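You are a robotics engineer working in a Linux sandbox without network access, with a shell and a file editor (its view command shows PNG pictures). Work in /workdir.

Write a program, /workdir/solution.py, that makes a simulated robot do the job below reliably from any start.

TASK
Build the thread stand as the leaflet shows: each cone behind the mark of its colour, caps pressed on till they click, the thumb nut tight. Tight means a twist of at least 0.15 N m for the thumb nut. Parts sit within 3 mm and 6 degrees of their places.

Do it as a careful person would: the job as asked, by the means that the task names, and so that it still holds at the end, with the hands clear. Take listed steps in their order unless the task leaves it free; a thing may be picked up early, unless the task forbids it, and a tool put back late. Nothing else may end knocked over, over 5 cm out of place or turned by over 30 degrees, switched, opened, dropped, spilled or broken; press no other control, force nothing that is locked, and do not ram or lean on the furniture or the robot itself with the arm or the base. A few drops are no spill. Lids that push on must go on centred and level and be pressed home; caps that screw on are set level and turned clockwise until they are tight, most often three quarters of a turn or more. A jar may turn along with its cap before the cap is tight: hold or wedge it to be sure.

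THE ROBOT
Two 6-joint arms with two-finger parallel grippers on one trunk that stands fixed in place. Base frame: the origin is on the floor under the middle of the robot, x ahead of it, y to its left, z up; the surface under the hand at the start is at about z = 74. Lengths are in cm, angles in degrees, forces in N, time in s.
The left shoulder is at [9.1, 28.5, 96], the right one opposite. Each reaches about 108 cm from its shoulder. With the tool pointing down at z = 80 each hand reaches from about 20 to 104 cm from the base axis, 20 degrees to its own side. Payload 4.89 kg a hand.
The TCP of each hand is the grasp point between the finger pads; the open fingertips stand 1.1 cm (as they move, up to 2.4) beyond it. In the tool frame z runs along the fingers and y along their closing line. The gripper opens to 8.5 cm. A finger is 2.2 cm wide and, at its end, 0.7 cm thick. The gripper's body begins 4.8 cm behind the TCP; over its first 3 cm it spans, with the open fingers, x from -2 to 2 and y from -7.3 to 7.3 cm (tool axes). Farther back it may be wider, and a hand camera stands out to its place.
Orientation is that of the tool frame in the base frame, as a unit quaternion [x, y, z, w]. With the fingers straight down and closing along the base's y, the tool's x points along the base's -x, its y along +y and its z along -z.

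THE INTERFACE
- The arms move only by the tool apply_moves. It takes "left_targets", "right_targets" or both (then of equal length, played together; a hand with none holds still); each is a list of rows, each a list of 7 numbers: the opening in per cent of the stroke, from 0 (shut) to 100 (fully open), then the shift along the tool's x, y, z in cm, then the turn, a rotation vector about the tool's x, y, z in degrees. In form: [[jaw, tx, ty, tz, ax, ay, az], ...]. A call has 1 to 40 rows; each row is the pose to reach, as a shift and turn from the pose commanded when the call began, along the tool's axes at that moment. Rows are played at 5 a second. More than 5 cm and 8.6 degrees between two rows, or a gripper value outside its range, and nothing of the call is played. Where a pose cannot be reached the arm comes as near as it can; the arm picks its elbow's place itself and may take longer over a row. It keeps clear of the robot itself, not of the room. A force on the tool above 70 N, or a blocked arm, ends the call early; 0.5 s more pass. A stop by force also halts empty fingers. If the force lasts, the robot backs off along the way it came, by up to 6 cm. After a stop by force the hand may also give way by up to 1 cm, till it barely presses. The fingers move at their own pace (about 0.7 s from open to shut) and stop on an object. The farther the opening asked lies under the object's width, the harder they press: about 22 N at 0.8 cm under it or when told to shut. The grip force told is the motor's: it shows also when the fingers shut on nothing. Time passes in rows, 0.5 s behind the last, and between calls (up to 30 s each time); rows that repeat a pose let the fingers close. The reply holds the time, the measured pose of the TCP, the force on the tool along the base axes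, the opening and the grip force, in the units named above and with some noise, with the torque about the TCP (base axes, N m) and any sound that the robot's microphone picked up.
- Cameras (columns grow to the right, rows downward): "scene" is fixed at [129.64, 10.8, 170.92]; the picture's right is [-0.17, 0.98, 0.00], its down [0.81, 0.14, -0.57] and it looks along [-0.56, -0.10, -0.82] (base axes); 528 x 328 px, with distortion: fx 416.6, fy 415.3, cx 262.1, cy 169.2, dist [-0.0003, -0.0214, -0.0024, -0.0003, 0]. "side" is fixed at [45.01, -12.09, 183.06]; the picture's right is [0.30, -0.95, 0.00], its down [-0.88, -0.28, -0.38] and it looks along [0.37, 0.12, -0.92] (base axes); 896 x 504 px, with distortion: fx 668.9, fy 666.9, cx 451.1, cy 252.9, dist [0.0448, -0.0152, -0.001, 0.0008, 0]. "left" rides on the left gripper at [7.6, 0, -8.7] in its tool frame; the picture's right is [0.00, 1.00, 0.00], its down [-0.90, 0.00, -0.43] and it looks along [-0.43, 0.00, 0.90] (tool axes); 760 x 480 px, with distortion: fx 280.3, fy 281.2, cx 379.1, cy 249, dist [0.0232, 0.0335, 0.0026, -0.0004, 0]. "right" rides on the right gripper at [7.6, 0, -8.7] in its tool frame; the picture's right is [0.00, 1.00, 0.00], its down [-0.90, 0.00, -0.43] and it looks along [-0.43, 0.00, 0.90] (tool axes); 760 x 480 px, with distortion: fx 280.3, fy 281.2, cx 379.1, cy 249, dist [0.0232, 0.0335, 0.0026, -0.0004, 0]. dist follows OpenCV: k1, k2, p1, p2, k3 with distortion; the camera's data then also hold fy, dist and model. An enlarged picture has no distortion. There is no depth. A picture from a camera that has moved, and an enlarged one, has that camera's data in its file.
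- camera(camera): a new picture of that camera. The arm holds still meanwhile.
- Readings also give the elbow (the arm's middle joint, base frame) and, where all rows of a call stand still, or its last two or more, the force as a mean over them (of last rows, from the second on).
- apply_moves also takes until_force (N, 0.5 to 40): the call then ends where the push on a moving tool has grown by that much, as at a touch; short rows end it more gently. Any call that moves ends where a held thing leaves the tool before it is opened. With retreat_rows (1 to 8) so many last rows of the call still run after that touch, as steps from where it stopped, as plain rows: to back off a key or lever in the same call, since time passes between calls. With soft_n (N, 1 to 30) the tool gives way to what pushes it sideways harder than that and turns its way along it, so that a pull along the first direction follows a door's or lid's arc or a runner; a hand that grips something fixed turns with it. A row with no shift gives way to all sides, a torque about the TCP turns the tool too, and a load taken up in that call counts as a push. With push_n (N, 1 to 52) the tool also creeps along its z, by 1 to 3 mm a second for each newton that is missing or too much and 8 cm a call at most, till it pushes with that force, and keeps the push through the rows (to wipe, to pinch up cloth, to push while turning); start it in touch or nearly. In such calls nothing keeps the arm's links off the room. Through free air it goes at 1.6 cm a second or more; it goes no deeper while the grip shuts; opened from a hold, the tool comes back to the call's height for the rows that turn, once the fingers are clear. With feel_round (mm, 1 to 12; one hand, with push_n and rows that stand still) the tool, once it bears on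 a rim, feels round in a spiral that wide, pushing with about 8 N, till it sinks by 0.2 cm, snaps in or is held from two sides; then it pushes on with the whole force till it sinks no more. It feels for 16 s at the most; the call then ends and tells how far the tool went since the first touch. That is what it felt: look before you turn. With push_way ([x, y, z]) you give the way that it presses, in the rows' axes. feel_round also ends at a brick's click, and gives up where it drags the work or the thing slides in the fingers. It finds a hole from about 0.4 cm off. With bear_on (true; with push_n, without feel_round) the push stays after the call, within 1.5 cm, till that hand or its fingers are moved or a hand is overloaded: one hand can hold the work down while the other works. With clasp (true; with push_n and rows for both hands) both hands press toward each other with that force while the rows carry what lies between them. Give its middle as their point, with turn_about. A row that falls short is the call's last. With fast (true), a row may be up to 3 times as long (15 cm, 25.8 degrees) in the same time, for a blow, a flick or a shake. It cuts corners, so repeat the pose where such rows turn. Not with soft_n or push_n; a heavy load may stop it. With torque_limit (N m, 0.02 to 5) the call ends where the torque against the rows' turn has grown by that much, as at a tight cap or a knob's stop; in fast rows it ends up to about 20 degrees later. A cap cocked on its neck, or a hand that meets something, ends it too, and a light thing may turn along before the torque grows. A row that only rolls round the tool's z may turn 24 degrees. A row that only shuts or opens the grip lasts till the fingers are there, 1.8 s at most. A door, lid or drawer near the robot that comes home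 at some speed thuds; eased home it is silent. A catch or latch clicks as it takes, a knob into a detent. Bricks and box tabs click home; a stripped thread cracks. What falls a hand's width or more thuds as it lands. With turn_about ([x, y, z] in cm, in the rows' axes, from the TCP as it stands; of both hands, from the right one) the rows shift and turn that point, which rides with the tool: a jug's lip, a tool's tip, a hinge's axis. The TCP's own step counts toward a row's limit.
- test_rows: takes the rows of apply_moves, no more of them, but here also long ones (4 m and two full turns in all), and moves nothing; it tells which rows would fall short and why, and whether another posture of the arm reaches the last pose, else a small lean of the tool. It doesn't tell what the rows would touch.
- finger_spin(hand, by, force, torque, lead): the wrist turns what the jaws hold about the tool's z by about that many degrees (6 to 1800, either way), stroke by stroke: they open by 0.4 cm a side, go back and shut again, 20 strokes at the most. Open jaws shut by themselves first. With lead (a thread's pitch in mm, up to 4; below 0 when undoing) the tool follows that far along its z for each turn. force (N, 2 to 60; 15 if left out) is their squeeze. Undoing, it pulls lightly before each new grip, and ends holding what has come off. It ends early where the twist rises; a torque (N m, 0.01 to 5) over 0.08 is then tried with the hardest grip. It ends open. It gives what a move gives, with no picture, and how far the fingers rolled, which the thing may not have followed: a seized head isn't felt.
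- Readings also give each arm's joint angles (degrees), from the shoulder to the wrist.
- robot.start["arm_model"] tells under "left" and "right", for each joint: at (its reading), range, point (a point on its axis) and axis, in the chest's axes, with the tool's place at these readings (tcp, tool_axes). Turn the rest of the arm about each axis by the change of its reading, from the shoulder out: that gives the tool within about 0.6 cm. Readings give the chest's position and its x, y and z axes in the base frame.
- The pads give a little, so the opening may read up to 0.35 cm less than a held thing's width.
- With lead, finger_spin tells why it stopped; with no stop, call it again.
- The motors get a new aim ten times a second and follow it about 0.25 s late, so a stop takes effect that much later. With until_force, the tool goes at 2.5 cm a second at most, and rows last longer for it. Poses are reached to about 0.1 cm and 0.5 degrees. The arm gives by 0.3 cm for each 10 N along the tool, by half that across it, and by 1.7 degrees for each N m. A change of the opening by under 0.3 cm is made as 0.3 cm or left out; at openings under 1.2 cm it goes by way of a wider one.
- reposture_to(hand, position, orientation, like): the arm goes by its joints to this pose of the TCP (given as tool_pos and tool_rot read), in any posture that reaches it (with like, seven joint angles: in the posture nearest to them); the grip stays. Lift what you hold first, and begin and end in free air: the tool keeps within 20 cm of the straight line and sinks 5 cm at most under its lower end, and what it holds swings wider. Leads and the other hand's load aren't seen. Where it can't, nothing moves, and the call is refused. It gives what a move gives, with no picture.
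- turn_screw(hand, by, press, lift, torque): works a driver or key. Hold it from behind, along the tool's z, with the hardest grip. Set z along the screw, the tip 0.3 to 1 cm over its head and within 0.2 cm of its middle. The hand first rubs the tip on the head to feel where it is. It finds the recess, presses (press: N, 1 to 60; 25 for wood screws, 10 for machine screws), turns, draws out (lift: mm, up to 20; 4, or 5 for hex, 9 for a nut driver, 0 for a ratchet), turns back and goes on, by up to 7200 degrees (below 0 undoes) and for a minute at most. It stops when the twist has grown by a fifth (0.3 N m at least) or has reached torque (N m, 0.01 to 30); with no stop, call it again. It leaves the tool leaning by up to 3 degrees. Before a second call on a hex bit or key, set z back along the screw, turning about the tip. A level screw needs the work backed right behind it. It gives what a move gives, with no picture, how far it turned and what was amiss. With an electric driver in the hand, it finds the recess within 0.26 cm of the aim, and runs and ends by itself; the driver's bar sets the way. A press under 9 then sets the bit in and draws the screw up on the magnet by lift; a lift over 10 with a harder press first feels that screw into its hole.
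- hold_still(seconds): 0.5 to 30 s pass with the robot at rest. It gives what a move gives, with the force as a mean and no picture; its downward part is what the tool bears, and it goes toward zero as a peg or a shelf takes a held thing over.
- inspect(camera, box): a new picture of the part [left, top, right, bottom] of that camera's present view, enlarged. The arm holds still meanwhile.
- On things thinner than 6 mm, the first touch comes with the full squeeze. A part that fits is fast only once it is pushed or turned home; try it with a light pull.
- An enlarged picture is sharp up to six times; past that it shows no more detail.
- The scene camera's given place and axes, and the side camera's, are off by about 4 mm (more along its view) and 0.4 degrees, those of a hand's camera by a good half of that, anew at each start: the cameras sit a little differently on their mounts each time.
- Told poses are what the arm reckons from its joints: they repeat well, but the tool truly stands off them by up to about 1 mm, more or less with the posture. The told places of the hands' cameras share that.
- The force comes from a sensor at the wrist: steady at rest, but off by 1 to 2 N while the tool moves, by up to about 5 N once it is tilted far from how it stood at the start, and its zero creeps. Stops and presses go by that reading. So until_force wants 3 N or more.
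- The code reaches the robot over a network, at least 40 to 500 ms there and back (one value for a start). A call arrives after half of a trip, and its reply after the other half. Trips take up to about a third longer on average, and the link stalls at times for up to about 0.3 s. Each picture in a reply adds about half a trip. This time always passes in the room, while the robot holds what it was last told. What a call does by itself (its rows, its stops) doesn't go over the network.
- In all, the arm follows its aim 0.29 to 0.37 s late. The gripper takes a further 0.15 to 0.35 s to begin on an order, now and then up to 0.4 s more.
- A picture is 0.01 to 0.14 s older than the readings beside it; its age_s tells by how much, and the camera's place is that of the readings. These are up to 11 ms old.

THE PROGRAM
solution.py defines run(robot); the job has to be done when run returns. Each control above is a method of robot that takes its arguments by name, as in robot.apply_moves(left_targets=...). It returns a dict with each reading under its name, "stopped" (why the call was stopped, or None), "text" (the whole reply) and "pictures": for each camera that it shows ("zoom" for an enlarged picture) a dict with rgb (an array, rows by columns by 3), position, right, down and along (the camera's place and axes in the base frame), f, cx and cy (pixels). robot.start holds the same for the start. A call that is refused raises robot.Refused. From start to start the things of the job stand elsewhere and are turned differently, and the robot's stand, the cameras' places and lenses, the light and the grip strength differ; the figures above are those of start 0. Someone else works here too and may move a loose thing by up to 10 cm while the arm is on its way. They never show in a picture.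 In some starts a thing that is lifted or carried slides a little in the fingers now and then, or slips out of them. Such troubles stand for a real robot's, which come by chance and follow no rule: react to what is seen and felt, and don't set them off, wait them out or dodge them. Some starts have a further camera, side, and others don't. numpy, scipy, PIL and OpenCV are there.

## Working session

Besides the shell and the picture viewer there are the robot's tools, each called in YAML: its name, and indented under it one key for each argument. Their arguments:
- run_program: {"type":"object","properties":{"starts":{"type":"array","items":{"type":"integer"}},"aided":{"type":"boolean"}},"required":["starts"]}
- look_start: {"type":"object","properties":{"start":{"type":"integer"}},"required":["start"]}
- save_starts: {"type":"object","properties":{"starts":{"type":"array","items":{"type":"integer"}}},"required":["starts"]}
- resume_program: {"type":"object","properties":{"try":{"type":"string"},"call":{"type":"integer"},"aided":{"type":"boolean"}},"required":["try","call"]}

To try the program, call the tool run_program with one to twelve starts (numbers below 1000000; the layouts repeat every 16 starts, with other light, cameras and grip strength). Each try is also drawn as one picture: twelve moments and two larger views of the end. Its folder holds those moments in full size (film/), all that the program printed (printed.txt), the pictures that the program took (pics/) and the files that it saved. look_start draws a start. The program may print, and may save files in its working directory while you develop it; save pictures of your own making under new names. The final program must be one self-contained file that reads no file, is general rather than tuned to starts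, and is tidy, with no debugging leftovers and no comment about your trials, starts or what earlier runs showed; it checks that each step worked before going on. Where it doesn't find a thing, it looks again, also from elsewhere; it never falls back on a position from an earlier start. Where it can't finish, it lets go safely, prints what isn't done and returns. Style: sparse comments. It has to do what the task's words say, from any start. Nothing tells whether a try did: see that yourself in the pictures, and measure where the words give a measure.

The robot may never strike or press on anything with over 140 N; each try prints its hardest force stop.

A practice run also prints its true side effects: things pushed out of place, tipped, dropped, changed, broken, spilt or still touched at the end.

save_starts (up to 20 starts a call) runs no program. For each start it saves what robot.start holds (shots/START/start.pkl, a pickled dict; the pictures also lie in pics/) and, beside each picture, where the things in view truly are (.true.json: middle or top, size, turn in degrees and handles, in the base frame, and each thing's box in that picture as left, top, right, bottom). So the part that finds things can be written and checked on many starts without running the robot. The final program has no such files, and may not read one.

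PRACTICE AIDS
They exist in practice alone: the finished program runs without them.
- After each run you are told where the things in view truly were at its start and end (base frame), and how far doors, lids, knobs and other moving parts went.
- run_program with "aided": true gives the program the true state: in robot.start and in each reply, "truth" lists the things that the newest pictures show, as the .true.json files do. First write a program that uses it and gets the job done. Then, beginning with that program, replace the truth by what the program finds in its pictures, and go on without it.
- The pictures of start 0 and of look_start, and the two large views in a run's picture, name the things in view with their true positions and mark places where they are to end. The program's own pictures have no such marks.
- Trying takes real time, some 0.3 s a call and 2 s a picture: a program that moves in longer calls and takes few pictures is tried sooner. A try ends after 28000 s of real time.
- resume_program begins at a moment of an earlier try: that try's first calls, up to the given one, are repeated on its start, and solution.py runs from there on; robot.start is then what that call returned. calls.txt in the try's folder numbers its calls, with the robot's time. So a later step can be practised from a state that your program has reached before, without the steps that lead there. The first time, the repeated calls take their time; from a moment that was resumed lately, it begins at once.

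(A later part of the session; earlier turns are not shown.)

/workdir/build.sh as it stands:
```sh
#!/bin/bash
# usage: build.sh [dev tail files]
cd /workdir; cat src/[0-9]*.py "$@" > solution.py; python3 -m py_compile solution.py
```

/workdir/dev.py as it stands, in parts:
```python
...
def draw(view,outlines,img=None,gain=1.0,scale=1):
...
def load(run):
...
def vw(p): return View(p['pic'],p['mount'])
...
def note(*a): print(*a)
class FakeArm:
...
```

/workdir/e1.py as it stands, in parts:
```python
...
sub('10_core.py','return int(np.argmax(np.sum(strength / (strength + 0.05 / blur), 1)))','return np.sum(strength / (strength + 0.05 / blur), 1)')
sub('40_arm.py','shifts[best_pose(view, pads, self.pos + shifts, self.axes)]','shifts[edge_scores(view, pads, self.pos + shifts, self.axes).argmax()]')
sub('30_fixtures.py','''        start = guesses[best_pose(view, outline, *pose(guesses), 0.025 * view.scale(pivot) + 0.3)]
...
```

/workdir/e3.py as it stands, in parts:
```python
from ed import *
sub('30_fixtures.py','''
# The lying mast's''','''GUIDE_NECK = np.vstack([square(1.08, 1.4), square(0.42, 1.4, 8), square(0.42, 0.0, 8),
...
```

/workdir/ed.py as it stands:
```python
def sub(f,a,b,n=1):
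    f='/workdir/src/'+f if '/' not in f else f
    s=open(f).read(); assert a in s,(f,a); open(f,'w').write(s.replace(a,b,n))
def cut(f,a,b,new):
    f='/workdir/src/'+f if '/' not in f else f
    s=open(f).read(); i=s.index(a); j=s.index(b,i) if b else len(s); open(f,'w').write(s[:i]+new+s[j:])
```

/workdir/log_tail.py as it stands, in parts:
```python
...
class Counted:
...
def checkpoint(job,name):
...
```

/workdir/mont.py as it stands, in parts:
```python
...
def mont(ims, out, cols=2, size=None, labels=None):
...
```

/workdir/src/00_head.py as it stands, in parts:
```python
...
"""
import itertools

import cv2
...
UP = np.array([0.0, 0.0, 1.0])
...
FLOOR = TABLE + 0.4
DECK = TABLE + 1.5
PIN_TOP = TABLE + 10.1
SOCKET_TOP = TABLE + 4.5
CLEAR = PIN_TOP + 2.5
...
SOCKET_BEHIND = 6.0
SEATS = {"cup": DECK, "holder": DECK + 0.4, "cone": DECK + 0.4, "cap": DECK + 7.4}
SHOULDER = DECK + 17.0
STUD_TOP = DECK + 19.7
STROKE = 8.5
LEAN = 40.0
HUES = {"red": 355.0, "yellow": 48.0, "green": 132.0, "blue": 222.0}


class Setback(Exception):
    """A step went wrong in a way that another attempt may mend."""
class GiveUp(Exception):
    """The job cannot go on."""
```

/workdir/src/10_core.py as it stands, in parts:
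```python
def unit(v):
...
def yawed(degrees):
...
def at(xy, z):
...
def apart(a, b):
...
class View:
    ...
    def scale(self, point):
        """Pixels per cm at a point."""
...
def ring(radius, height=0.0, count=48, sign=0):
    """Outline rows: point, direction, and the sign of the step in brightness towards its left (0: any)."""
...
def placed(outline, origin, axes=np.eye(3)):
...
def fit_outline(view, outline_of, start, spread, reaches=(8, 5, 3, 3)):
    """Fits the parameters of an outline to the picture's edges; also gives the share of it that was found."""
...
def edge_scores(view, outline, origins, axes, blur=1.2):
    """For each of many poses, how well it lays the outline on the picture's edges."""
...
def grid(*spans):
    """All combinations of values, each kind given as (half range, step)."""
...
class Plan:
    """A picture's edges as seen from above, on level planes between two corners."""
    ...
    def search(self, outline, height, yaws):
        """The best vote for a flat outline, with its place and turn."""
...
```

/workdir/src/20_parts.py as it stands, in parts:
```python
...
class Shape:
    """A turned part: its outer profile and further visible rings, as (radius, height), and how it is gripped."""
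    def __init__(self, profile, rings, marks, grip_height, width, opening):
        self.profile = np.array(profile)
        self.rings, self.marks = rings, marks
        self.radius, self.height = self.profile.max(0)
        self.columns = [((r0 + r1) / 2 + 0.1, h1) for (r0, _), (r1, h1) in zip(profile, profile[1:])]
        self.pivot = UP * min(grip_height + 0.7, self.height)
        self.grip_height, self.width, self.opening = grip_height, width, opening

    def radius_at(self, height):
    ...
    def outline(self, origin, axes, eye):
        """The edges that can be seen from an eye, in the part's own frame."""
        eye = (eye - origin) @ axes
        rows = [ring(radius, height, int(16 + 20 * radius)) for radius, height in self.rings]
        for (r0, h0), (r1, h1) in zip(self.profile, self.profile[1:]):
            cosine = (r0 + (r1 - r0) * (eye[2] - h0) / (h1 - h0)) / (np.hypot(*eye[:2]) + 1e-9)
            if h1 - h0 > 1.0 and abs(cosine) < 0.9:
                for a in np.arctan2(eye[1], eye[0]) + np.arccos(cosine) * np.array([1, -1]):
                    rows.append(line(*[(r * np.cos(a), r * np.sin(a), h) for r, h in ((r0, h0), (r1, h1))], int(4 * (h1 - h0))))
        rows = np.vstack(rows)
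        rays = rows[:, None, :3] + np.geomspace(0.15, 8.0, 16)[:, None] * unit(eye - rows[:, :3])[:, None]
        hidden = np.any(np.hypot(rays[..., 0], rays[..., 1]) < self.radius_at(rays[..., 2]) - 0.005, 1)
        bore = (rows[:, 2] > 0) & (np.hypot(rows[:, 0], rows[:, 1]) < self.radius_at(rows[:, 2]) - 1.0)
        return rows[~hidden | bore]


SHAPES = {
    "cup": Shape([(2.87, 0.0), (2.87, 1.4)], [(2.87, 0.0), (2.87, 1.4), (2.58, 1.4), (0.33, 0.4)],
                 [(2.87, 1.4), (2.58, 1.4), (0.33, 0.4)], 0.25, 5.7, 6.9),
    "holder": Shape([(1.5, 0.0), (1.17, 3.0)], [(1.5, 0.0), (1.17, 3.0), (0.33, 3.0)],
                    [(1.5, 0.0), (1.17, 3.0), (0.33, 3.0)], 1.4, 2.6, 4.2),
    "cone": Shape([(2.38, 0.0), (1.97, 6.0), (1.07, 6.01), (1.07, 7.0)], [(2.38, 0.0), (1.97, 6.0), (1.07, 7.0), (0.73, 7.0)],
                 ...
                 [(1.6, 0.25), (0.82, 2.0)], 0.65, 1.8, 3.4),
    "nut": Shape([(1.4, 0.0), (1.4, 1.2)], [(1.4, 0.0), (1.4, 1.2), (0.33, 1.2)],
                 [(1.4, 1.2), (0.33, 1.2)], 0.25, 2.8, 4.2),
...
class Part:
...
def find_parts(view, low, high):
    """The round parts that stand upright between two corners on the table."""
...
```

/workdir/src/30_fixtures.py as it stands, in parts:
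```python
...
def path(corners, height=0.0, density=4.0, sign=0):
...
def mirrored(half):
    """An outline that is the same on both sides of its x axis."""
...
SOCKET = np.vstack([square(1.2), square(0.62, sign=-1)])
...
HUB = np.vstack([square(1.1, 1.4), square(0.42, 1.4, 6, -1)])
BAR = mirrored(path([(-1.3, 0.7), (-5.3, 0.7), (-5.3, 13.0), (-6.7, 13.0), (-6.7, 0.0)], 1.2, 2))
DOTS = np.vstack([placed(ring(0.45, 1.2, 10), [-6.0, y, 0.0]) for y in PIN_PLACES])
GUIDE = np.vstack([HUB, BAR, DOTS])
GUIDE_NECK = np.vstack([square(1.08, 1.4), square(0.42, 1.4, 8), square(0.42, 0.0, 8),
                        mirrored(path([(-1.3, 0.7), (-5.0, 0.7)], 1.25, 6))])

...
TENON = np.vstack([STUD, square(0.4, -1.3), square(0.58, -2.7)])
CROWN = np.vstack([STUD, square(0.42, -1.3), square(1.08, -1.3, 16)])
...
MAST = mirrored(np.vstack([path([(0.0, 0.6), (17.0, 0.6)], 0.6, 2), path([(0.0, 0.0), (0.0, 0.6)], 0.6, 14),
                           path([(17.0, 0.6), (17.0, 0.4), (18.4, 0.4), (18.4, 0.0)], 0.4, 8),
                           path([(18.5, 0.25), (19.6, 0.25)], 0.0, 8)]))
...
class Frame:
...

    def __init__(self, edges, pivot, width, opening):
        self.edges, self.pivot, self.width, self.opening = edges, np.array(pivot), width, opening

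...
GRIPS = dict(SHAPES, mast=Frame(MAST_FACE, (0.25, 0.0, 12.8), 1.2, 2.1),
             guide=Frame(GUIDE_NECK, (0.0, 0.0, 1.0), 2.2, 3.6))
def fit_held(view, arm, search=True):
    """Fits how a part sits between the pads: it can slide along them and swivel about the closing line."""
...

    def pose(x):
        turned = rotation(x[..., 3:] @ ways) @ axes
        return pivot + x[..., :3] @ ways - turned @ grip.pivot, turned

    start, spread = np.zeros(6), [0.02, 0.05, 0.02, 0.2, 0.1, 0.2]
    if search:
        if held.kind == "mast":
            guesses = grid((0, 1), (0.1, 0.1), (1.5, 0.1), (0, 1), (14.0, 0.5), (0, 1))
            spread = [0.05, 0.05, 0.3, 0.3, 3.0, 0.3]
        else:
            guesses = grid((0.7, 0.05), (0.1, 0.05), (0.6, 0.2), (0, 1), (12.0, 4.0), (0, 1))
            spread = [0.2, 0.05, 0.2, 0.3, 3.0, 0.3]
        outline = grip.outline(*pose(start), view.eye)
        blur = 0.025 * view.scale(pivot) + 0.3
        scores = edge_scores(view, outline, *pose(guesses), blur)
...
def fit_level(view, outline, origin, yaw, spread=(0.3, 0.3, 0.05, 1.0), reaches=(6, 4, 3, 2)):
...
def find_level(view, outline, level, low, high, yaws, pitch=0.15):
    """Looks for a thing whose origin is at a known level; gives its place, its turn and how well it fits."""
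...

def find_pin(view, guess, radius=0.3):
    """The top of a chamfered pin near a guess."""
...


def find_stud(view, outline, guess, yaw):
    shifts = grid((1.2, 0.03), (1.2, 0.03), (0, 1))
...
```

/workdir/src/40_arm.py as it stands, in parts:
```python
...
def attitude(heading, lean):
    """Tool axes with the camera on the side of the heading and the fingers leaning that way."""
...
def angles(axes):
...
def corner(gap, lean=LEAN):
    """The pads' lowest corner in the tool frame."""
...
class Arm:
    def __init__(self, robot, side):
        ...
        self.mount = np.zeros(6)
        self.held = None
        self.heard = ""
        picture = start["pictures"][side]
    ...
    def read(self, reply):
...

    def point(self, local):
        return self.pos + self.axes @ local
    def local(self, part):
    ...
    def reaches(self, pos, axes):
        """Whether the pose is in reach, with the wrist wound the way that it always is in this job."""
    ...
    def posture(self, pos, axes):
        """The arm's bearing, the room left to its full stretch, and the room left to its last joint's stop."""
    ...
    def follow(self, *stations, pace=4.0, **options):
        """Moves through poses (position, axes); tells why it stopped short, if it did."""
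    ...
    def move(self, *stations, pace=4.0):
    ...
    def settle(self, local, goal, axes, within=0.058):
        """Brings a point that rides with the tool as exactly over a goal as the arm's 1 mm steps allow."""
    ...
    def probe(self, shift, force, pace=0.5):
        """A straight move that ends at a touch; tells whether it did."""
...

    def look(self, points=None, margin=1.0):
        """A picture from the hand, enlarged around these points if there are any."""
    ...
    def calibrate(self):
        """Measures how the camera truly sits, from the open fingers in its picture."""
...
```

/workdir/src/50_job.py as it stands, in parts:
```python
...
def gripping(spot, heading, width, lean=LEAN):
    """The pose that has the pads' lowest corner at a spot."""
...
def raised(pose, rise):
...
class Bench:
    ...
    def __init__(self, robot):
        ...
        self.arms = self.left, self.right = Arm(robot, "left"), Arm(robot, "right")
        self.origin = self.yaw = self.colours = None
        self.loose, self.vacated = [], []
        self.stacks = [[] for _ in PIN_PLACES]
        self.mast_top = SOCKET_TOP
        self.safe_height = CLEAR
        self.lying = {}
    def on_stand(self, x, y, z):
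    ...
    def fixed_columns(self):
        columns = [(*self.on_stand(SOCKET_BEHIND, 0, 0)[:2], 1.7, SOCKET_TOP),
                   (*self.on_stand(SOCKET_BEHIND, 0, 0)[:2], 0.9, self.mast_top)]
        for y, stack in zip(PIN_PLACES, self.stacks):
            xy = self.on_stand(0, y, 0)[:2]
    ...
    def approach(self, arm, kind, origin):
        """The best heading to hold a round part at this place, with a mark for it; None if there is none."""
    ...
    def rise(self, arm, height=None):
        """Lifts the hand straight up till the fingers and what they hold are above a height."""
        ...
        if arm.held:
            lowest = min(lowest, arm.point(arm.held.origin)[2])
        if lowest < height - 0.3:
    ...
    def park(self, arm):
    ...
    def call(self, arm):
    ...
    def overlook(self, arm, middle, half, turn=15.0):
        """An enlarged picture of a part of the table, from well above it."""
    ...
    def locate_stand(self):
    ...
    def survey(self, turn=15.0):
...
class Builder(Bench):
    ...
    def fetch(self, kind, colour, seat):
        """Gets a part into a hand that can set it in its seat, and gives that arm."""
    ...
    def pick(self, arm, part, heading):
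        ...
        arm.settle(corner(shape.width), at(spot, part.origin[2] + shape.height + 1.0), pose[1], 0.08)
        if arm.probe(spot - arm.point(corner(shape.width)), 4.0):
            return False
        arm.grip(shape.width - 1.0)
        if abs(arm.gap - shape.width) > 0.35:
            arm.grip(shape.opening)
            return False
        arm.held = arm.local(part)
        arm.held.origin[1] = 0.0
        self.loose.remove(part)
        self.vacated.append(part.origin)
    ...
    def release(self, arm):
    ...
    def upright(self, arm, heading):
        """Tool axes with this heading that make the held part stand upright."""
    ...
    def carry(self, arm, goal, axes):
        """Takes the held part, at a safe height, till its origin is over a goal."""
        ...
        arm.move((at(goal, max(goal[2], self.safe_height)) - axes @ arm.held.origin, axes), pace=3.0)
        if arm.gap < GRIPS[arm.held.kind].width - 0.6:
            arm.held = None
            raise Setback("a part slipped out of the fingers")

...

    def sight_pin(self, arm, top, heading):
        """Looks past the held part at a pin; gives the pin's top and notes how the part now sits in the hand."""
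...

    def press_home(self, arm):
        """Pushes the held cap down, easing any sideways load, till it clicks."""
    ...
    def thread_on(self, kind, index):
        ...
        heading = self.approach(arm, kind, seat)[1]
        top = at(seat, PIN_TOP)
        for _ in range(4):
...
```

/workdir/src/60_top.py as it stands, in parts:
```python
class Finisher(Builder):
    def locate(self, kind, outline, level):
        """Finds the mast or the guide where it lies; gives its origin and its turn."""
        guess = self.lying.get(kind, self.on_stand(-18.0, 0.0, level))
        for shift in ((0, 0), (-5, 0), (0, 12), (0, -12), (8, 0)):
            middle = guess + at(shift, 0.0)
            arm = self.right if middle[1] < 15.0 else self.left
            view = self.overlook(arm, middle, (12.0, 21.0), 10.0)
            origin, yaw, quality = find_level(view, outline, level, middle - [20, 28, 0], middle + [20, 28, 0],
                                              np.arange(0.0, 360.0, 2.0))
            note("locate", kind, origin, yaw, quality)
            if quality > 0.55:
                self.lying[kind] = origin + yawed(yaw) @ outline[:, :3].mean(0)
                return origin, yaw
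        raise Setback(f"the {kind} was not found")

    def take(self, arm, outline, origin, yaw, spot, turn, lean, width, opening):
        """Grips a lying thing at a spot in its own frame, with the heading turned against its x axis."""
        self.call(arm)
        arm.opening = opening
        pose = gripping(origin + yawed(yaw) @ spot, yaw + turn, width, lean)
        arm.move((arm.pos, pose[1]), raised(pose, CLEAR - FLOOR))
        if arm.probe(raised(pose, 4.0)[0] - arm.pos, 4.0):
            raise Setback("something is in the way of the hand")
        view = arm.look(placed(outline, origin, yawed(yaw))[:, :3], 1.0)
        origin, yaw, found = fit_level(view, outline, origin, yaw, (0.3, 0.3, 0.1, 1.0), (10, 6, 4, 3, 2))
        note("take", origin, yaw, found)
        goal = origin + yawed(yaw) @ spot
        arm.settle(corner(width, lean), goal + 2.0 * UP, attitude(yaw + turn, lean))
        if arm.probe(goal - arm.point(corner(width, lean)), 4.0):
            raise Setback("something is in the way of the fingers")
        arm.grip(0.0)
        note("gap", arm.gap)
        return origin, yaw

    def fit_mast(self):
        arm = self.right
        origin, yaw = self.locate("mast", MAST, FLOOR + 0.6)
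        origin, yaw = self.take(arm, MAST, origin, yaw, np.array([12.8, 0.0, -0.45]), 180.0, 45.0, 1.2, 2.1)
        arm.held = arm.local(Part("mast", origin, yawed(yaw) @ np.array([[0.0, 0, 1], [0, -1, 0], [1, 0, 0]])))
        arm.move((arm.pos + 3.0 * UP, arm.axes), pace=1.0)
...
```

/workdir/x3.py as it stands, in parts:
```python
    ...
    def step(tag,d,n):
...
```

View /workdir/v/a.png

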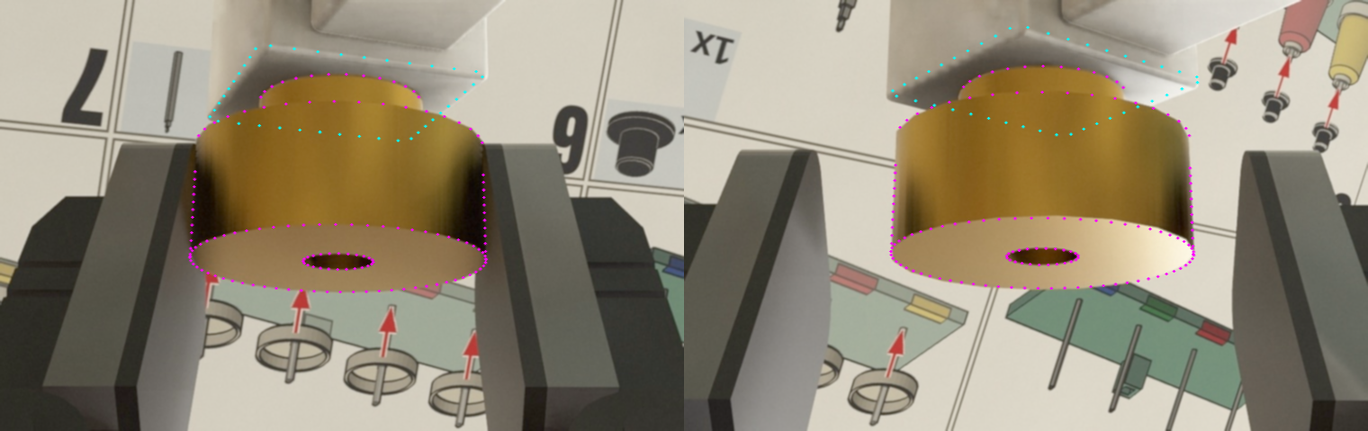

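```bash
cd /workdir && cp -r src src_bak1 && cat > e4.py <<'EOF'
from ed import *
sub('00_head.py','''SEATS = {"cup": DECK, "holder": DECK + 0.4, "cone": DECK + 0.4, "cap": DECK + 7.4}
SHOULDER = DECK + 17.0
STUD_TOP = DECK + 19.7
''','''STUD_TOP = DECK + 19.7
SEATS = {"cup": DECK, "holder": DECK + 0.4, "cone": DECK + 0.4, "cap": DECK + 7.4,
         "mast": DECK, "guide": DECK + 17.0, "nut": DECK + 18.4}
TIGHT = 0.2
''')
sub('00_head.py','import itertools\n','import functools\nimport itertools\n')
cut('20_parts.py','    "nut": Shape','}\n','''    "nut": Shape([(0.8, 0.0), (0.8, 0.49), (1.39, 0.5), (1.39, 1.6)], [(0.8, 0.0), (1.39, 0.5), (1.39, 1.6), (0.33, 1.6)],
                 [(1.39, 1.6), (0.33, 1.6)], 0.35, 2.8, 4.2),
''')
cut('30_fixtures.py','def find_stud',None,'''def find_near(view, outline, guess, yaw, spans, spread):
    """Looks for a thing of known turn around a guess; gives its place, its turn and the share of it that was found."""
    shifts = grid(*spans)
    blur = 0.4 * spans[0][1] * view.scale(guess) + 0.6
    scores = edge_scores(view, placed(outline, np.zeros(3), yawed(yaw)), guess + shifts, np.eye(3), blur)
    return fit_level(view, outline, guess + shifts[scores.argmax()], yaw, spread)


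def find_stud(outline, yaw, view, guess):
    top, _, found = find_near(view, outline, guess, yaw, ((1.2, 0.03), (1.2, 0.03), (0, 1)), (0.05, 0.05, 0.02, 0.5))
    return top, found


def find_seated(view, kind, seat):
    """Where a round part is that should be at or a little above its seat."""
    outline = SHAPES[kind].outline(seat, np.eye(3), view.eye)
    origin, _, found = find_near(view, outline, seat + 0.4 * UP, 0.0, ((0.5, 0.05), (0.5, 0.05), (0.8, 0.1)),
                                 (0.1, 0.1, 0.2, 0.01))
    return origin, found


''')
cut('30_fixtures.py','def find_pin','def find_near','''def find_pin(view, guess):
    """The top of a chamfered pin near a guess."""
    outline = np.vstack([ring(0.3, -0.1, 24), ring(0.2, 0.0, 16)])
    _, xy, _ = Plan(view, guess - 1.6, guess + 1.6, 0.025).search(np.vstack([ring(0.3), ring(0.2)]), guess[2] - 0.05, [0.0])
    return fit_outline(view, lambda x: placed(outline, x), at(xy, guess[2]), [0.05, 0.05, 0.01], (3, 2, 2))


''')
sub('30_fixtures.py','''GUIDE = np.vstack([HUB, BAR, DOTS])
''','''GUIDE = np.vstack([HUB, BAR, DOTS])
GUIDE_MIDDLE = np.vstack([HUB, mirrored(path([(-1.3, 0.7), (-5.3, 0.7), (-5.3, 2.5)], 1.2, 5))])
''')
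sub('40_arm.py','''        self.held = None
        self.heard''','''        self.held = self.source = None
        self.heard''')
sub('40_arm.py','''    def point(self, local):''','''    def twist(self, spot):
        """The torque on the tool about the upright through a spot, in N m."""
        return self.reply[self.side + "_wrist_torque"][2] + np.cross(self.pos - spot, self.force)[2] / 100.0

    def holds(self):
        return self.held is not None and self.gap > GRIPS[self.held.kind].width - 0.6

    def level(self):
        """The height of the held part's underside."""
        return self.point(self.held.origin)[2]

    def point(self, local):''')
sub('40_arm.py','''    def look(self, points''','''    def take(self, part):
        """Shuts the fingers on a part; tells whether they hold it."""
        grip = GRIPS[part.kind]
        self.grip(grip.width - 1.0 if part.kind in SHAPES else 0.0)
        if abs(self.gap - grip.width) > 0.35:
            self.grip(grip.opening)
            return False
        self.held, self.source = self.local(part), (self.pos, self.axes)
        self.held.origin[1] = 0.0
        return True

    def look(self, points''')
sub('50_job.py','''        arm.grip(shape.width - 1.0)
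        if abs(arm.gap - shape.width) > 0.35:
            arm.grip(shape.opening)
            return False
        arm.held = arm.local(part)
        arm.held.origin[1] = 0.0
''','''        if not arm.take(part):
            return False
''')
sub('50_job.py','''        if arm.probe(spot - arm.point(corner(shape.width)), 4.0):
            return False
        if not arm.take(part):''','''        if arm.probe(spot - arm.point(corner(shape.width)), 4.0) or not arm.take(part):''')
sub('50_job.py','min(lowest, arm.point(arm.held.origin)[2])','min(lowest, arm.level())')
sub('50_job.py','''        if arm.gap < GRIPS[arm.held.kind].width - 0.6:
            arm.held = None
            raise''','''        if not arm.holds():
            raise''')
sub('50_job.py','''        self.mast_top = SOCKET_TOP
''','''        self.uprights = [(SOCKET_BEHIND, 0.0, 1.7, SOCKET_TOP)]
''')
cut('50_job.py','        columns = [(*self.on_stand(SOCKET','        for y, stack','''        columns = [(*self.on_stand(x, y, 0)[:2], radius, top) for x, y, radius, top in self.uprights]
''')
cut('50_job.py','    def sight_pin','    def press_home','''    def sight(self, arm, top, heading, back, finder, attempt):
        """Looks past the held part at the pin or stud that it goes on; gives its top, or None if that isn't seen."""
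        self.carry(arm, top - (back + 0.4 * (attempt % 3)) * yawed(heading)[:, 0], self.upright(arm, heading))
        origin, axes = arm.point(arm.held.origin), arm.axes @ arm.held.axes
        outline = placed(GRIPS[arm.held.kind].outline(origin, axes, arm.point(arm.lens["position"])), origin, axes)
        view = arm.look(np.vstack([top + ring(1.2)[:, :3], outline[:, :3]]), 0.7)
        held, share = fit_held(view, arm)
        top, found = finder(view, top)
        note("sight", held.origin - arm.held.origin, np.degrees(np.arctan2(held.axes[0, 2], -held.axes[2, 2])), share, top, found)
        if share < 0.25 or found < 0.35:
            return None
        arm.held = held
        return top

    def enter(self, arm, sight, mouth, heading, depth):
        """Aims the held part by sight and pushes it on lightly, till it has gone some way past the mouth."""
        for attempt, shift in enumerate(((0, 0), (0, 0), (0.12, 0), (-0.12, 0), (0, 0.12), (0, -0.12))):
            seen = sight(attempt)
            if seen is not None:
                aim = seen + yawed(heading) @ at(shift, 0.0)
                arm.settle(arm.held.origin, aim + 0.6 * UP, self.upright(arm, heading))
                arm.heard = ""
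                arm.probe(-(depth + 0.85) * UP, 9.0 if depth > 0.5 else 5.0, 0.25)
                note("entered", attempt, arm.point(arm.held.origin) - seen)
                if arm.level() < mouth[2] - depth:
                    return aim
        raise Setback(f"the {arm.held.kind} did not go on")

    def lower(self, arm, seat):
        """Slides the held part down to its seat; tells whether it got there."""
        for force in (5.0, 9.0, 14.0):
            arm.probe(seat - 0.4 * UP - arm.point(arm.held.origin), force)
            note("seated", arm.held.kind, arm.point(arm.held.origin) - seat)
            if arm.level() < seat[2] + 0.4:
                return True
            if not arm.holds():
                break
        return False

    def sits(self, arm, kind, seat):
        """Whether a picture shows the part in its seat."""
        shape = SHAPES[kind]
        origin, found = find_seated(arm.look(seat + UP * [[0.0], [shape.height]], shape.radius + 1.0), kind, seat)
        note("sits", kind, origin - seat, found)
        return found > 0.3 and origin[2] < seat[2] + 0.4

''')
cut('50_job.py','        top = at(seat, PIN_TOP)',None,'''        top, back = at(seat, PIN_TOP), SHAPES[kind].radius + 1.0 + 0.25 * SHAPES[kind].height
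        sight = functools.partial(self.sight, arm, top, heading, back, find_pin)
        seat = at(self.enter(arm, sight, top, heading, 0.55), seat[2])
        felt = self.lower(arm, seat)
        if kind == "cap":
            felt = self.press_home(arm)
            note("click", felt, arm.point(arm.held.origin) - seat)
        self.release(arm)
        if not self.sits(arm, kind, seat) and not felt:
            raise GiveUp(f"a {kind} did not get down to its seat")
        self.stacks[index].append(kind)


''')
open('src/60_top.py','w').write('''class Finisher(Builder):
    def locate(self, kind, outline, level):
        """Finds the mast or the guide where it lies; gives its origin and its turn."""
        guess = self.lying.get(kind, self.on_stand(-18.0, 0.0, level))
        for shift in ((0, 0), (-5, 0), (0, 12), (0, -12), (8, 0)):
            middle = guess + at(shift, 0.0)
            arm = self.right if middle[1] < 15.0 else self.left
            view = self.overlook(arm, middle, (12.0, 21.0), 10.0)
            origin, yaw, quality = find_level(view, outline, level, middle - [20, 28, 0], middle + [20, 28, 0],
                                              np.arange(0.0, 360.0, 2.0))
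            note("locate", kind, origin, yaw, quality)
            if quality > 0.55:
                self.lying[kind] = origin + yawed(yaw) @ outline[:, :3].mean(0)
                return origin, yaw
        raise Setback(f"the {kind} was not found")

    def best_grip(self, leans, poses):
        """The arm and the lean with the most reach to spare in all the poses that go with a lean."""
        def spare(option):
            arm, lean = option
            return min(min(arm.posture(*pose)[1], 4.0 + arm.posture(*pose)[2]) for pose in poses(lean))

        return max(itertools.product(self.arms, leans), key=spare)

    def pick_lying(self, arm, part, outline, yaw, spot, turn, lean):
        """Grips a lying part at a spot in its own frame, with the heading turned against its x axis."""
        grip = GRIPS[part.kind]
        self.call(arm)
        arm.opening = grip.opening
        pose = gripping(part.origin + yawed(yaw) @ spot, yaw + turn, grip.width, lean)
        arm.move((arm.pos, pose[1]), raised(pose, 8.0))
        if arm.probe(raised(pose, 4.0)[0] - arm.pos, 4.0):
            raise Setback("something is in the way of the hand")
        view = arm.look(placed(outline, part.origin, yawed(yaw))[:, :3], 2.0)
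        origin, yaw, found = find_near(view, outline, part.origin, yaw, ((3.0, 0.1), (3.0, 0.1), (0, 1)), (0.2, 0.2, 0.1, 1.0))
        note("take", origin, yaw, found)
        if found < 0.5 or apart(origin, part.origin) > 1.5:
            raise Setback(f"the {part.kind} is no longer in its place")
        goal = origin + yawed(yaw) @ spot
        arm.settle(corner(grip.width, lean), goal + 2.0 * UP, attitude(yaw + turn, lean))
        if (arm.probe(goal - arm.point(corner(grip.width, lean)), 4.0)
                or not arm.take(Part(part.kind, origin, yawed(yaw) @ part.axes))):
            raise Setback(f"the {part.kind} could not be gripped")
        arm.move((arm.pos + 3.0 * UP, arm.axes), pace=1.0)

    def sight_socket(self, arm, socket, attempt):
        """Looks along the held mast at the socket; gives the socket's mouth, or None if that isn't seen."""
        hover = (2.5, 4.5, 3.5)[attempt % 3]
        self.rise(arm, SOCKET_TOP + 1.0)
        axes = self.upright(arm, 180.0 + self.yaw)
        arm.move((socket + hover * UP - axes @ arm.held.origin, axes), pace=2.0)
        held, share = fit_held(arm.look(), arm)
        if share < 0.5:
            return None
        arm.held = held
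        view = arm.look([socket, socket + (hover + 2.5) * UP], 1.5)
        arm.held, _ = fit_held(view, arm, search=False)
        socket, _, quality = find_level(view, SOCKET, SOCKET_TOP, socket - 3.0, socket + 3.0, [self.yaw], 0.04)
        note("socket", socket, quality)
        return socket if quality > 0.45 else None

    def fit_mast(self):
        origin, yaw = self.locate("mast", MAST, FLOOR + 0.6)
        socket, spot = self.on_stand(SOCKET_BEHIND, 0.0, SOCKET_TOP), np.array([12.8, 0.0, -0.45])
        arm, lean = self.best_grip([45.0], lambda lean: (
            gripping(origin + yawed(yaw) @ spot + 8.0 * UP, yaw + 180.0, 1.2, lean),
            gripping(at(socket, CLEAR + 12.8), self.yaw + 180.0, 1.2, lean - 90.0)))
        mast = Part("mast", origin, np.array([[0.0, 0, 1], [0, -1, 0], [1, 0, 0]]))
        self.pick_lying(arm, mast, MAST, yaw, spot, 180.0, lean)
        arm.move((at(arm.pos, CLEAR + 13.0), arm.axes), pace=2.0)
        axes = self.upright(arm, 180.0 + self.yaw)
        arm.move((self.on_stand(-12.0, 0.0, CLEAR + 1.0) - axes @ arm.held.origin, axes), pace=3.0)
        self.carry(arm, socket, axes)
        mouth = self.enter(arm, functools.partial(self.sight_socket, arm, socket), socket, 180.0 + self.yaw, 0.7)
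        if not self.lower(arm, at(mouth, SEATS["mast"])) and arm.level() > SEATS["mast"] + 1.2:
            raise Setback("the mast sticks in its socket")
        arm.held = None
        arm.grip(3.0)
        arm.move((arm.pos - 7.0 * arm.axes[:, 2], arm.axes), pace=2.0)
        self.uprights.append((SOCKET_BEHIND, 0.0, 0.9, STUD_TOP))
        self.safe_height = STUD_TOP + 2.0

    def fit_guide(self):
        origin, yaw = self.locate("guide", GUIDE, FLOOR)
        top, spot = self.on_stand(SOCKET_BEHIND, 0.0, STUD_TOP), np.array([0.0, 0.0, 0.25])
        arm, lean = self.best_grip(np.arange(24.0, 41.0, 2.0), lambda lean: (
            gripping(origin + 8.0 * UP, yaw, 2.2, lean), gripping(top + 2.0 * UP, self.yaw, 2.2, lean)))
        bearing = arm.posture(*gripping(top, self.yaw, 2.2, lean))[0]
        heading = bearing + arm.outward * max(arm.outward * (self.yaw - bearing), 0.0)
        while arm.posture(*gripping(top, heading, 2.2, lean))[2] < 1.5:
            heading += 0.5 * arm.outward
        note("guide grip", arm.side, lean, heading, self.yaw)
        self.pick_lying(arm, Part("guide", origin), GUIDE_MIDDLE, yaw, spot, 0.0, lean)
        self.vacated.append(origin - 3.0 * yawed(yaw)[:, 0])
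        self.rise(arm, FLOOR + 8.0)
        axes = self.upright(arm, heading + 4.0 * arm.outward)
        arm.move((self.on_stand(-20.0, 0.0, self.safe_height) - axes @ arm.held.origin, axes), pace=3.0)
        sight = functools.partial(self.sight, arm, top, heading, 2.8, functools.partial(find_stud, TENON, self.yaw))
        mouth = self.enter(arm, sight, top, heading, 1.75)
        if not self.lower(arm, at(mouth, SEATS["guide"])):
            raise Setback("the guide sticks on the mast")
        self.release(arm)
        self.uprights += [(0.0, y, 1.0, SEATS["guide"] + 1.3) for y in np.arange(-12.5, 13.0)]

    def set_nut(self):
        seat = self.on_stand(SOCKET_BEHIND - 0.3, 0.0, SEATS["nut"])
        arm = self.fetch("nut", None, seat + 0.7 * UP)
        heading, top = self.approach(arm, "nut", seat + 0.7 * UP)[1], at(seat, STUD_TOP)
        sight = functools.partial(self.sight, arm, top, heading, 3.4, functools.partial(find_stud, CROWN, self.yaw))
        mouth = self.enter(arm, sight, top, heading, 0.3)
        self.release(arm)
        self.nut_seat = at(mouth, seat[2])

    def tighten_nut(self):
        """Runs the nut down in strokes about the stud, the camera under the hand, as the wrist turns farthest so."""
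        shape, lean = SHAPES["nut"], -42.0
        spot = self.nut_seat + 0.4 * UP

        def pose(heading, rise=0.0):
            return gripping(spot + rise * UP, heading, shape.width, lean)

        def arc(end):
            start = angles(arm.axes)[0] % 360.0
            return [pose(h) for h in np.linspace(start, end, int(abs(end - start) / 7.5) + 2)[1:]]

        ranges = {arm: [h for h in self.yaw + np.arange(105.0, 256.0) if arm.reaches(*pose(h, 2.0))] for arm in self.arms}
        arm = max(ranges, key=lambda arm: len(ranges[arm]))
        if len(ranges[arm]) < 50:
            raise GiveUp("the nut is out of reach")
        low, high = ranges[arm][0], ranges[arm][-1]
        middle = (low + high) / 2
        self.call(arm)
        arm.opening = shape.opening
        pos, axes = pose(middle, 5.0)
        arm.move((pos - 15.0 * unit(at(axes[:, 2], 0.0)), axes), (pos, axes))
        if arm.probe(-5.0 * UP, 5.0):
            raise Setback("something is in the way at the nut")
        turned = 0.0
        while turned < 14 * 360.0:
            start = high - 7.0 * (int(turned / (high - low)) % 3)
            arm.move(*arc(start))
            rest = arm.twist(spot)
            arm.grip(0.0)
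            if abs(arm.gap - shape.width) > 0.35:
                raise GiveUp("the nut is no longer on the stud")
            twists = []
            for turn in np.arange(8.0, 45.0, 3.0):
                arm.move(*arc(start - turn))
                twists.append(arm.twist(spot) - rest)
                if not 0.07 < twists[-1] < TIGHT + 0.06:
                    break
            note("twists", turned, np.array(twists))
            if max(twists) > TIGHT:
                arm.grip(shape.opening)
                arm.move(*arc(middle))
                if self.sits(arm, "nut", self.nut_seat):
                    return
                turned += 360.0
                continue
            arm.follow(*arc(low), torque_limit=0.5)
            turned += high - low
            arm.grip(shape.opening)
        raise GiveUp("the nut does not get tight")


class Job(Finisher):
    def steps(self):
        stacking = [(f"the {kind} on pin {index + 1}", functools.partial(self.thread_on, kind, index))
                    for kind in ("cup", "holder", "cone", "cap") for index in (0, 3, 1, 2)]
        return [("finding the parts", self.prepare), *stacking, ("the mast", self.fit_mast),
                ("the thread guide", self.fit_guide), ("the thumb nut", self.set_nut),
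                ("tightening the thumb nut", self.tighten_nut)]

    def prepare(self):
        for arm in self.arms:
            arm.calibrate()
        for arm in self.arms:
            self.park(arm)
        self.locate_stand()
        self.survey()

    def put_back(self, arm):
        """Returns the held part to where it was taken."""
        pos, axes = arm.source
        self.rise(arm)
        above = at(pos, arm.pos[2])
        if arm.held.kind not in SHAPES:
            arm.move((above, arm.axes), pace=3.0)
        arm.move((above, axes), pace=3.0)
        arm.probe(pos - 0.5 * UP - arm.pos, 4.0)
        self.release(arm)

    def let_go(self):
        for arm in self.arms:
            if arm.holds():
                self.put_back(arm)
            arm.held = None
            if arm.pos[2] < self.safe_height + 1.0:
                arm.grip(max(arm.opening, arm.gap + 1.2))
            self.park(arm)

    def attempt(self, step):
        for count in range(5):
            try:
                if count:
                    self.let_go()
                    self.locate_stand()
                    self.survey()
                return step()
            except Setback as setback:
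                print(f"Trying again: {setback}.")
                note("SETBACK", setback)
        raise GiveUp("five attempts failed")


def run(robot):
    job = Job(robot)
    steps = job.steps()
    try:
        while steps:
            note("=====", steps[0][0])
            job.attempt(steps[0][1])
            steps.pop(0)
            checkpoint(job, str(len(steps)))
    except (GiveUp, robot.Refused) as reason:
        print(f"Stopped: {reason}. Not done: {', '.join(name for name, _ in steps)}.")
    try:
        job.let_go()
    except (Setback, robot.Refused) as reason:
        print(f"The hands are not clear: {reason}.")
    if not steps:
        print("The thread stand is built.")
''')
sub('50_job.py','self.origin = self.yaw = self.colours = None','self.origin = self.yaw = self.colours = self.nut_seat = None')
EOF
python3 e4.py; cat > full.py <<'EOF'
_run=run
@guarded
def run(robot): _run(Counted(robot))
EOF
./build.sh log_tail.py full.py; cat > t27.py <<'EOF'
from dev import *
for run,k,O in (('011_start0',8,GUIDE_MIDDLE),('012_start0',1,GUIDE_MIDDLE),('011_start0',4,MAST)):
    v=vw(load(run)[k]); g,y=(np.array([68.4,-7.1,74.4]),185.3) if O is not MAST else (np.array([65.1,2.6,75.]),275.3)
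    t=time.time(); print(find_near(v,O,g+[.5,-.4,0],y,((3.0, 0.1), (3.0, 0.1), (0, 1)), (0.2, 0.2, 0.1, 1.0)),time.time()-t)
v=vw(load('012_start0')[2]); print(find_stud(TENON,-.65,v,np.array([94.7,-6.2,STUD_TOP])))
v=vw(load('013_start0')[0]); print(find_stud(CROWN,-.65,v,np.array([94.4,-6.2,STUD_TOP])))
p=load('013_start0')[0]; a=FakeArm(p); fit_held(v,a)
for run,k in (('014_start0',0),('014_start0',4),('015_start0',0),('015_start0',4)):
    t=time.time(); print(find_seated(vw(load(run)[k]),'nut',np.array([94.35,-6.35,SEATS['nut']])),time.time()-t)
P=load('012_start0')
for k in (5,6,7): print([(q.kind,q.origin) for q in find_parts(vw(P[k]),np.array([62,25]),np.array([80,44]))])
EOF
python3 t27.py
```

```text
(array([68.434, -7.074, 74.443]), np.float64(185.31298803236518), 0.860655737704918) 0.1479814052581787
(array([68.419, -7.079, 74.413]), np.float64(185.3295104370341), 0.7295081967213115) 0.1287550926208496
(array([65.168,  2.615, 74.997]), np.float64(275.3059662337401), 0.8188405797101449) 0.14091706275939941
(array([94.696, -6.267, 95.2  ]), 0.734375)
(array([94.307, -6.317, 95.2  ]), 0.5986842105263158)
held nut [ 0.05  0.05  0.    0.   -4.    0.  ] [ 0.052  0.036  0.031  0.001 -4.646  0.004] 0.5797101449275363
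(array([94.259, -6.346, 94.507]), 0.4636363636363636) 0.22331643104553223
(array([94.291, -6.419, 94.097]), 0.4864864864864865) 0.2190096378326416
(array([94.8  , -6.228, 93.91 ]), 0.6909090909090909) 0.21880054473876953
(array([94.468, -6.074, 93.92 ]), 0.42342342342342343) 0.21399950981140137
[('holder', array([70.242, 26.689, 74.297])), ('cap', array([78.775, 35.728, 74.299])), ('nut', array([69.275, 34.442, 74.295])), ('cup', array([79.752, 27.817, 74.289]))]
[('cap', array([78.75 , 35.731, 74.309])), ('holder', array([70.288, 26.646, 74.297])), ('nut', array([69.132, 34.472, 74.299]))]
[('nut', array([69.17 , 34.515, 74.283]))]
```

```bash
cd /workdir && cat > e5.py <<'EOF'
from ed import *
sub('20_parts.py','''        hidden = np.any(np.hypot(rays[..., 0], rays[..., 1]) < self.radius_at(rays[..., 2]) - 0.005, 1)
        bore = (rows[:, 2] > 0) & (np.hypot(rows[:, 0], rows[:, 1]) < self.radius_at(rows[:, 2]) - 1.0)
        return rows[~hidden | bore]
''','''        radii = np.hypot(rays[..., 0], rays[..., 1])
        hidden = np.any((radii > BORE) & (radii < self.radius_at(rays[..., 2]) - 0.005), 1)
        inside = (rows[:, 2] > 0) & (np.hypot(rows[:, 0], rows[:, 1]) < self.radius_at(rows[:, 2]) - 1.0)
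        return rows[~hidden | inside]
''')
sub('00_head.py','TIGHT =','BORE = 0.33\nTIGHT =')
s=open('src/20_parts.py').read().replace('(0.33,','(BORE,').replace('[(0.8, 0.0), (1.39, 0.5), (1.39, 1.6), (BORE, 1.6)],','\n                 [(BORE, 0.0), (0.8, 0.0), (1.39, 0.5), (1.39, 1.6), (BORE, 1.6)],').replace('], \n','],\n').replace('int(16 + 20 * radius)','int(26 + 16 * radius)')
open('src/20_parts.py','w').write(s)
EOF
python3 e5.py; cat > t28.py <<'EOF'
from dev import *
ims=[]
for run,k in (('013_start0',0),('012_start0',8)):
    p=load(run)[k]; v=vw(p); a=FakeArm(p); h,f=fit_held(v,a); o,ax=a.point(h.origin),a.axes@h.axes
    ims.append(draw(v,[placed(SHAPES['nut'].outline(o,ax,v.eye),o,ax)],gain=.7,scale=2)[300:960,400:1100])
mont(ims,'v/a.png',2,size=.8)
EOF
python3 t28.py
```

```text
held nut [0.   0.05 0.   0.   4.   0.  ] [ 0.022  0.039  0.006 -0.015  1.331  0.   ] 0.5922330097087378
held nut [-0.05  0.05  0.    0.    4.    0.  ] [-0.061  0.043 -0.047  0.004  5.769 -0.   ] 0.45454545454545453
```

View /workdir/v/a.png

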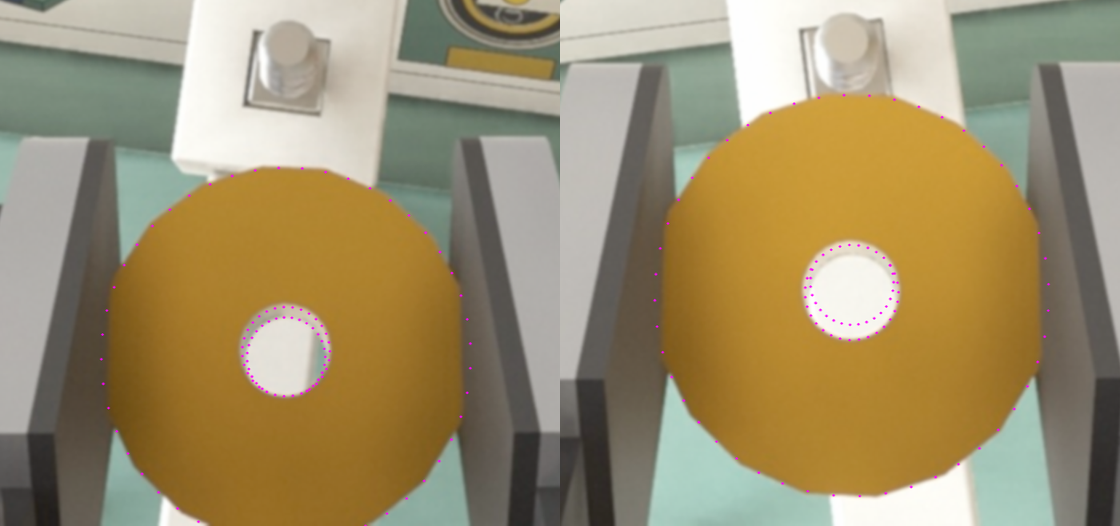

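```bash
cd /workdir && cat > e6.py <<'EOF'
from ed import *
sub('20_parts.py','''        radii = np.hypot(rays[..., 0], rays[..., 1])
        hidden = np.any((radii > BORE) & (radii < self.radius_at(rays[..., 2]) - 0.005), 1)
''','''        hidden = np.any(np.hypot(rays[..., 0], rays[..., 1]) < self.radius_at(rays[..., 2]) - 0.005, 1)
''')
sub('20_parts.py','(BORE, 0.0), (0.8','(0.8')
sub('20_parts.py','0.35, 2.8, 4.2),','0.35, 2.8, 4.2, swivel=0.0),')
sub('20_parts.py','width, opening):','width, opening, swivel=12.0):')
sub('20_parts.py','self.opening = grip_height, width, opening','self.opening, self.swivel = grip_height, width, opening, swivel')
sub('30_fixtures.py','self.opening = edges, np.array(pivot), width, opening','self.opening, self.swivel = edges, np.array(pivot), width, opening, 14.0')
sub('30_fixtures.py','(14.0, 0.5)','(grip.swivel, 0.5)')
sub('30_fixtures.py','(12.0, 4.0)','(grip.swivel, 4.0)')
sub('30_fixtures.py','[0.2, 0.05, 0.2, 0.3, 3.0, 0.3]','[0.2, 0.05, 0.2, 0.3, 0.3 + 0.2 * grip.swivel, 0.3]')
EOF
python3 e6.py; python3 t28.py; ./build.sh log_tail.py full.py
```

```text
held nut [ 0.    0.05 -0.2   0.    0.    0.  ] [ 0.017  0.041 -0.056 -0.001  0.001 -0.   ] 0.5416666666666666
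held nut [-0.05  0.05 -0.2   0.    0.    0.  ] [-0.027  0.045 -0.073 -0.002  0.001 -0.   ] 0.5443037974683544
```

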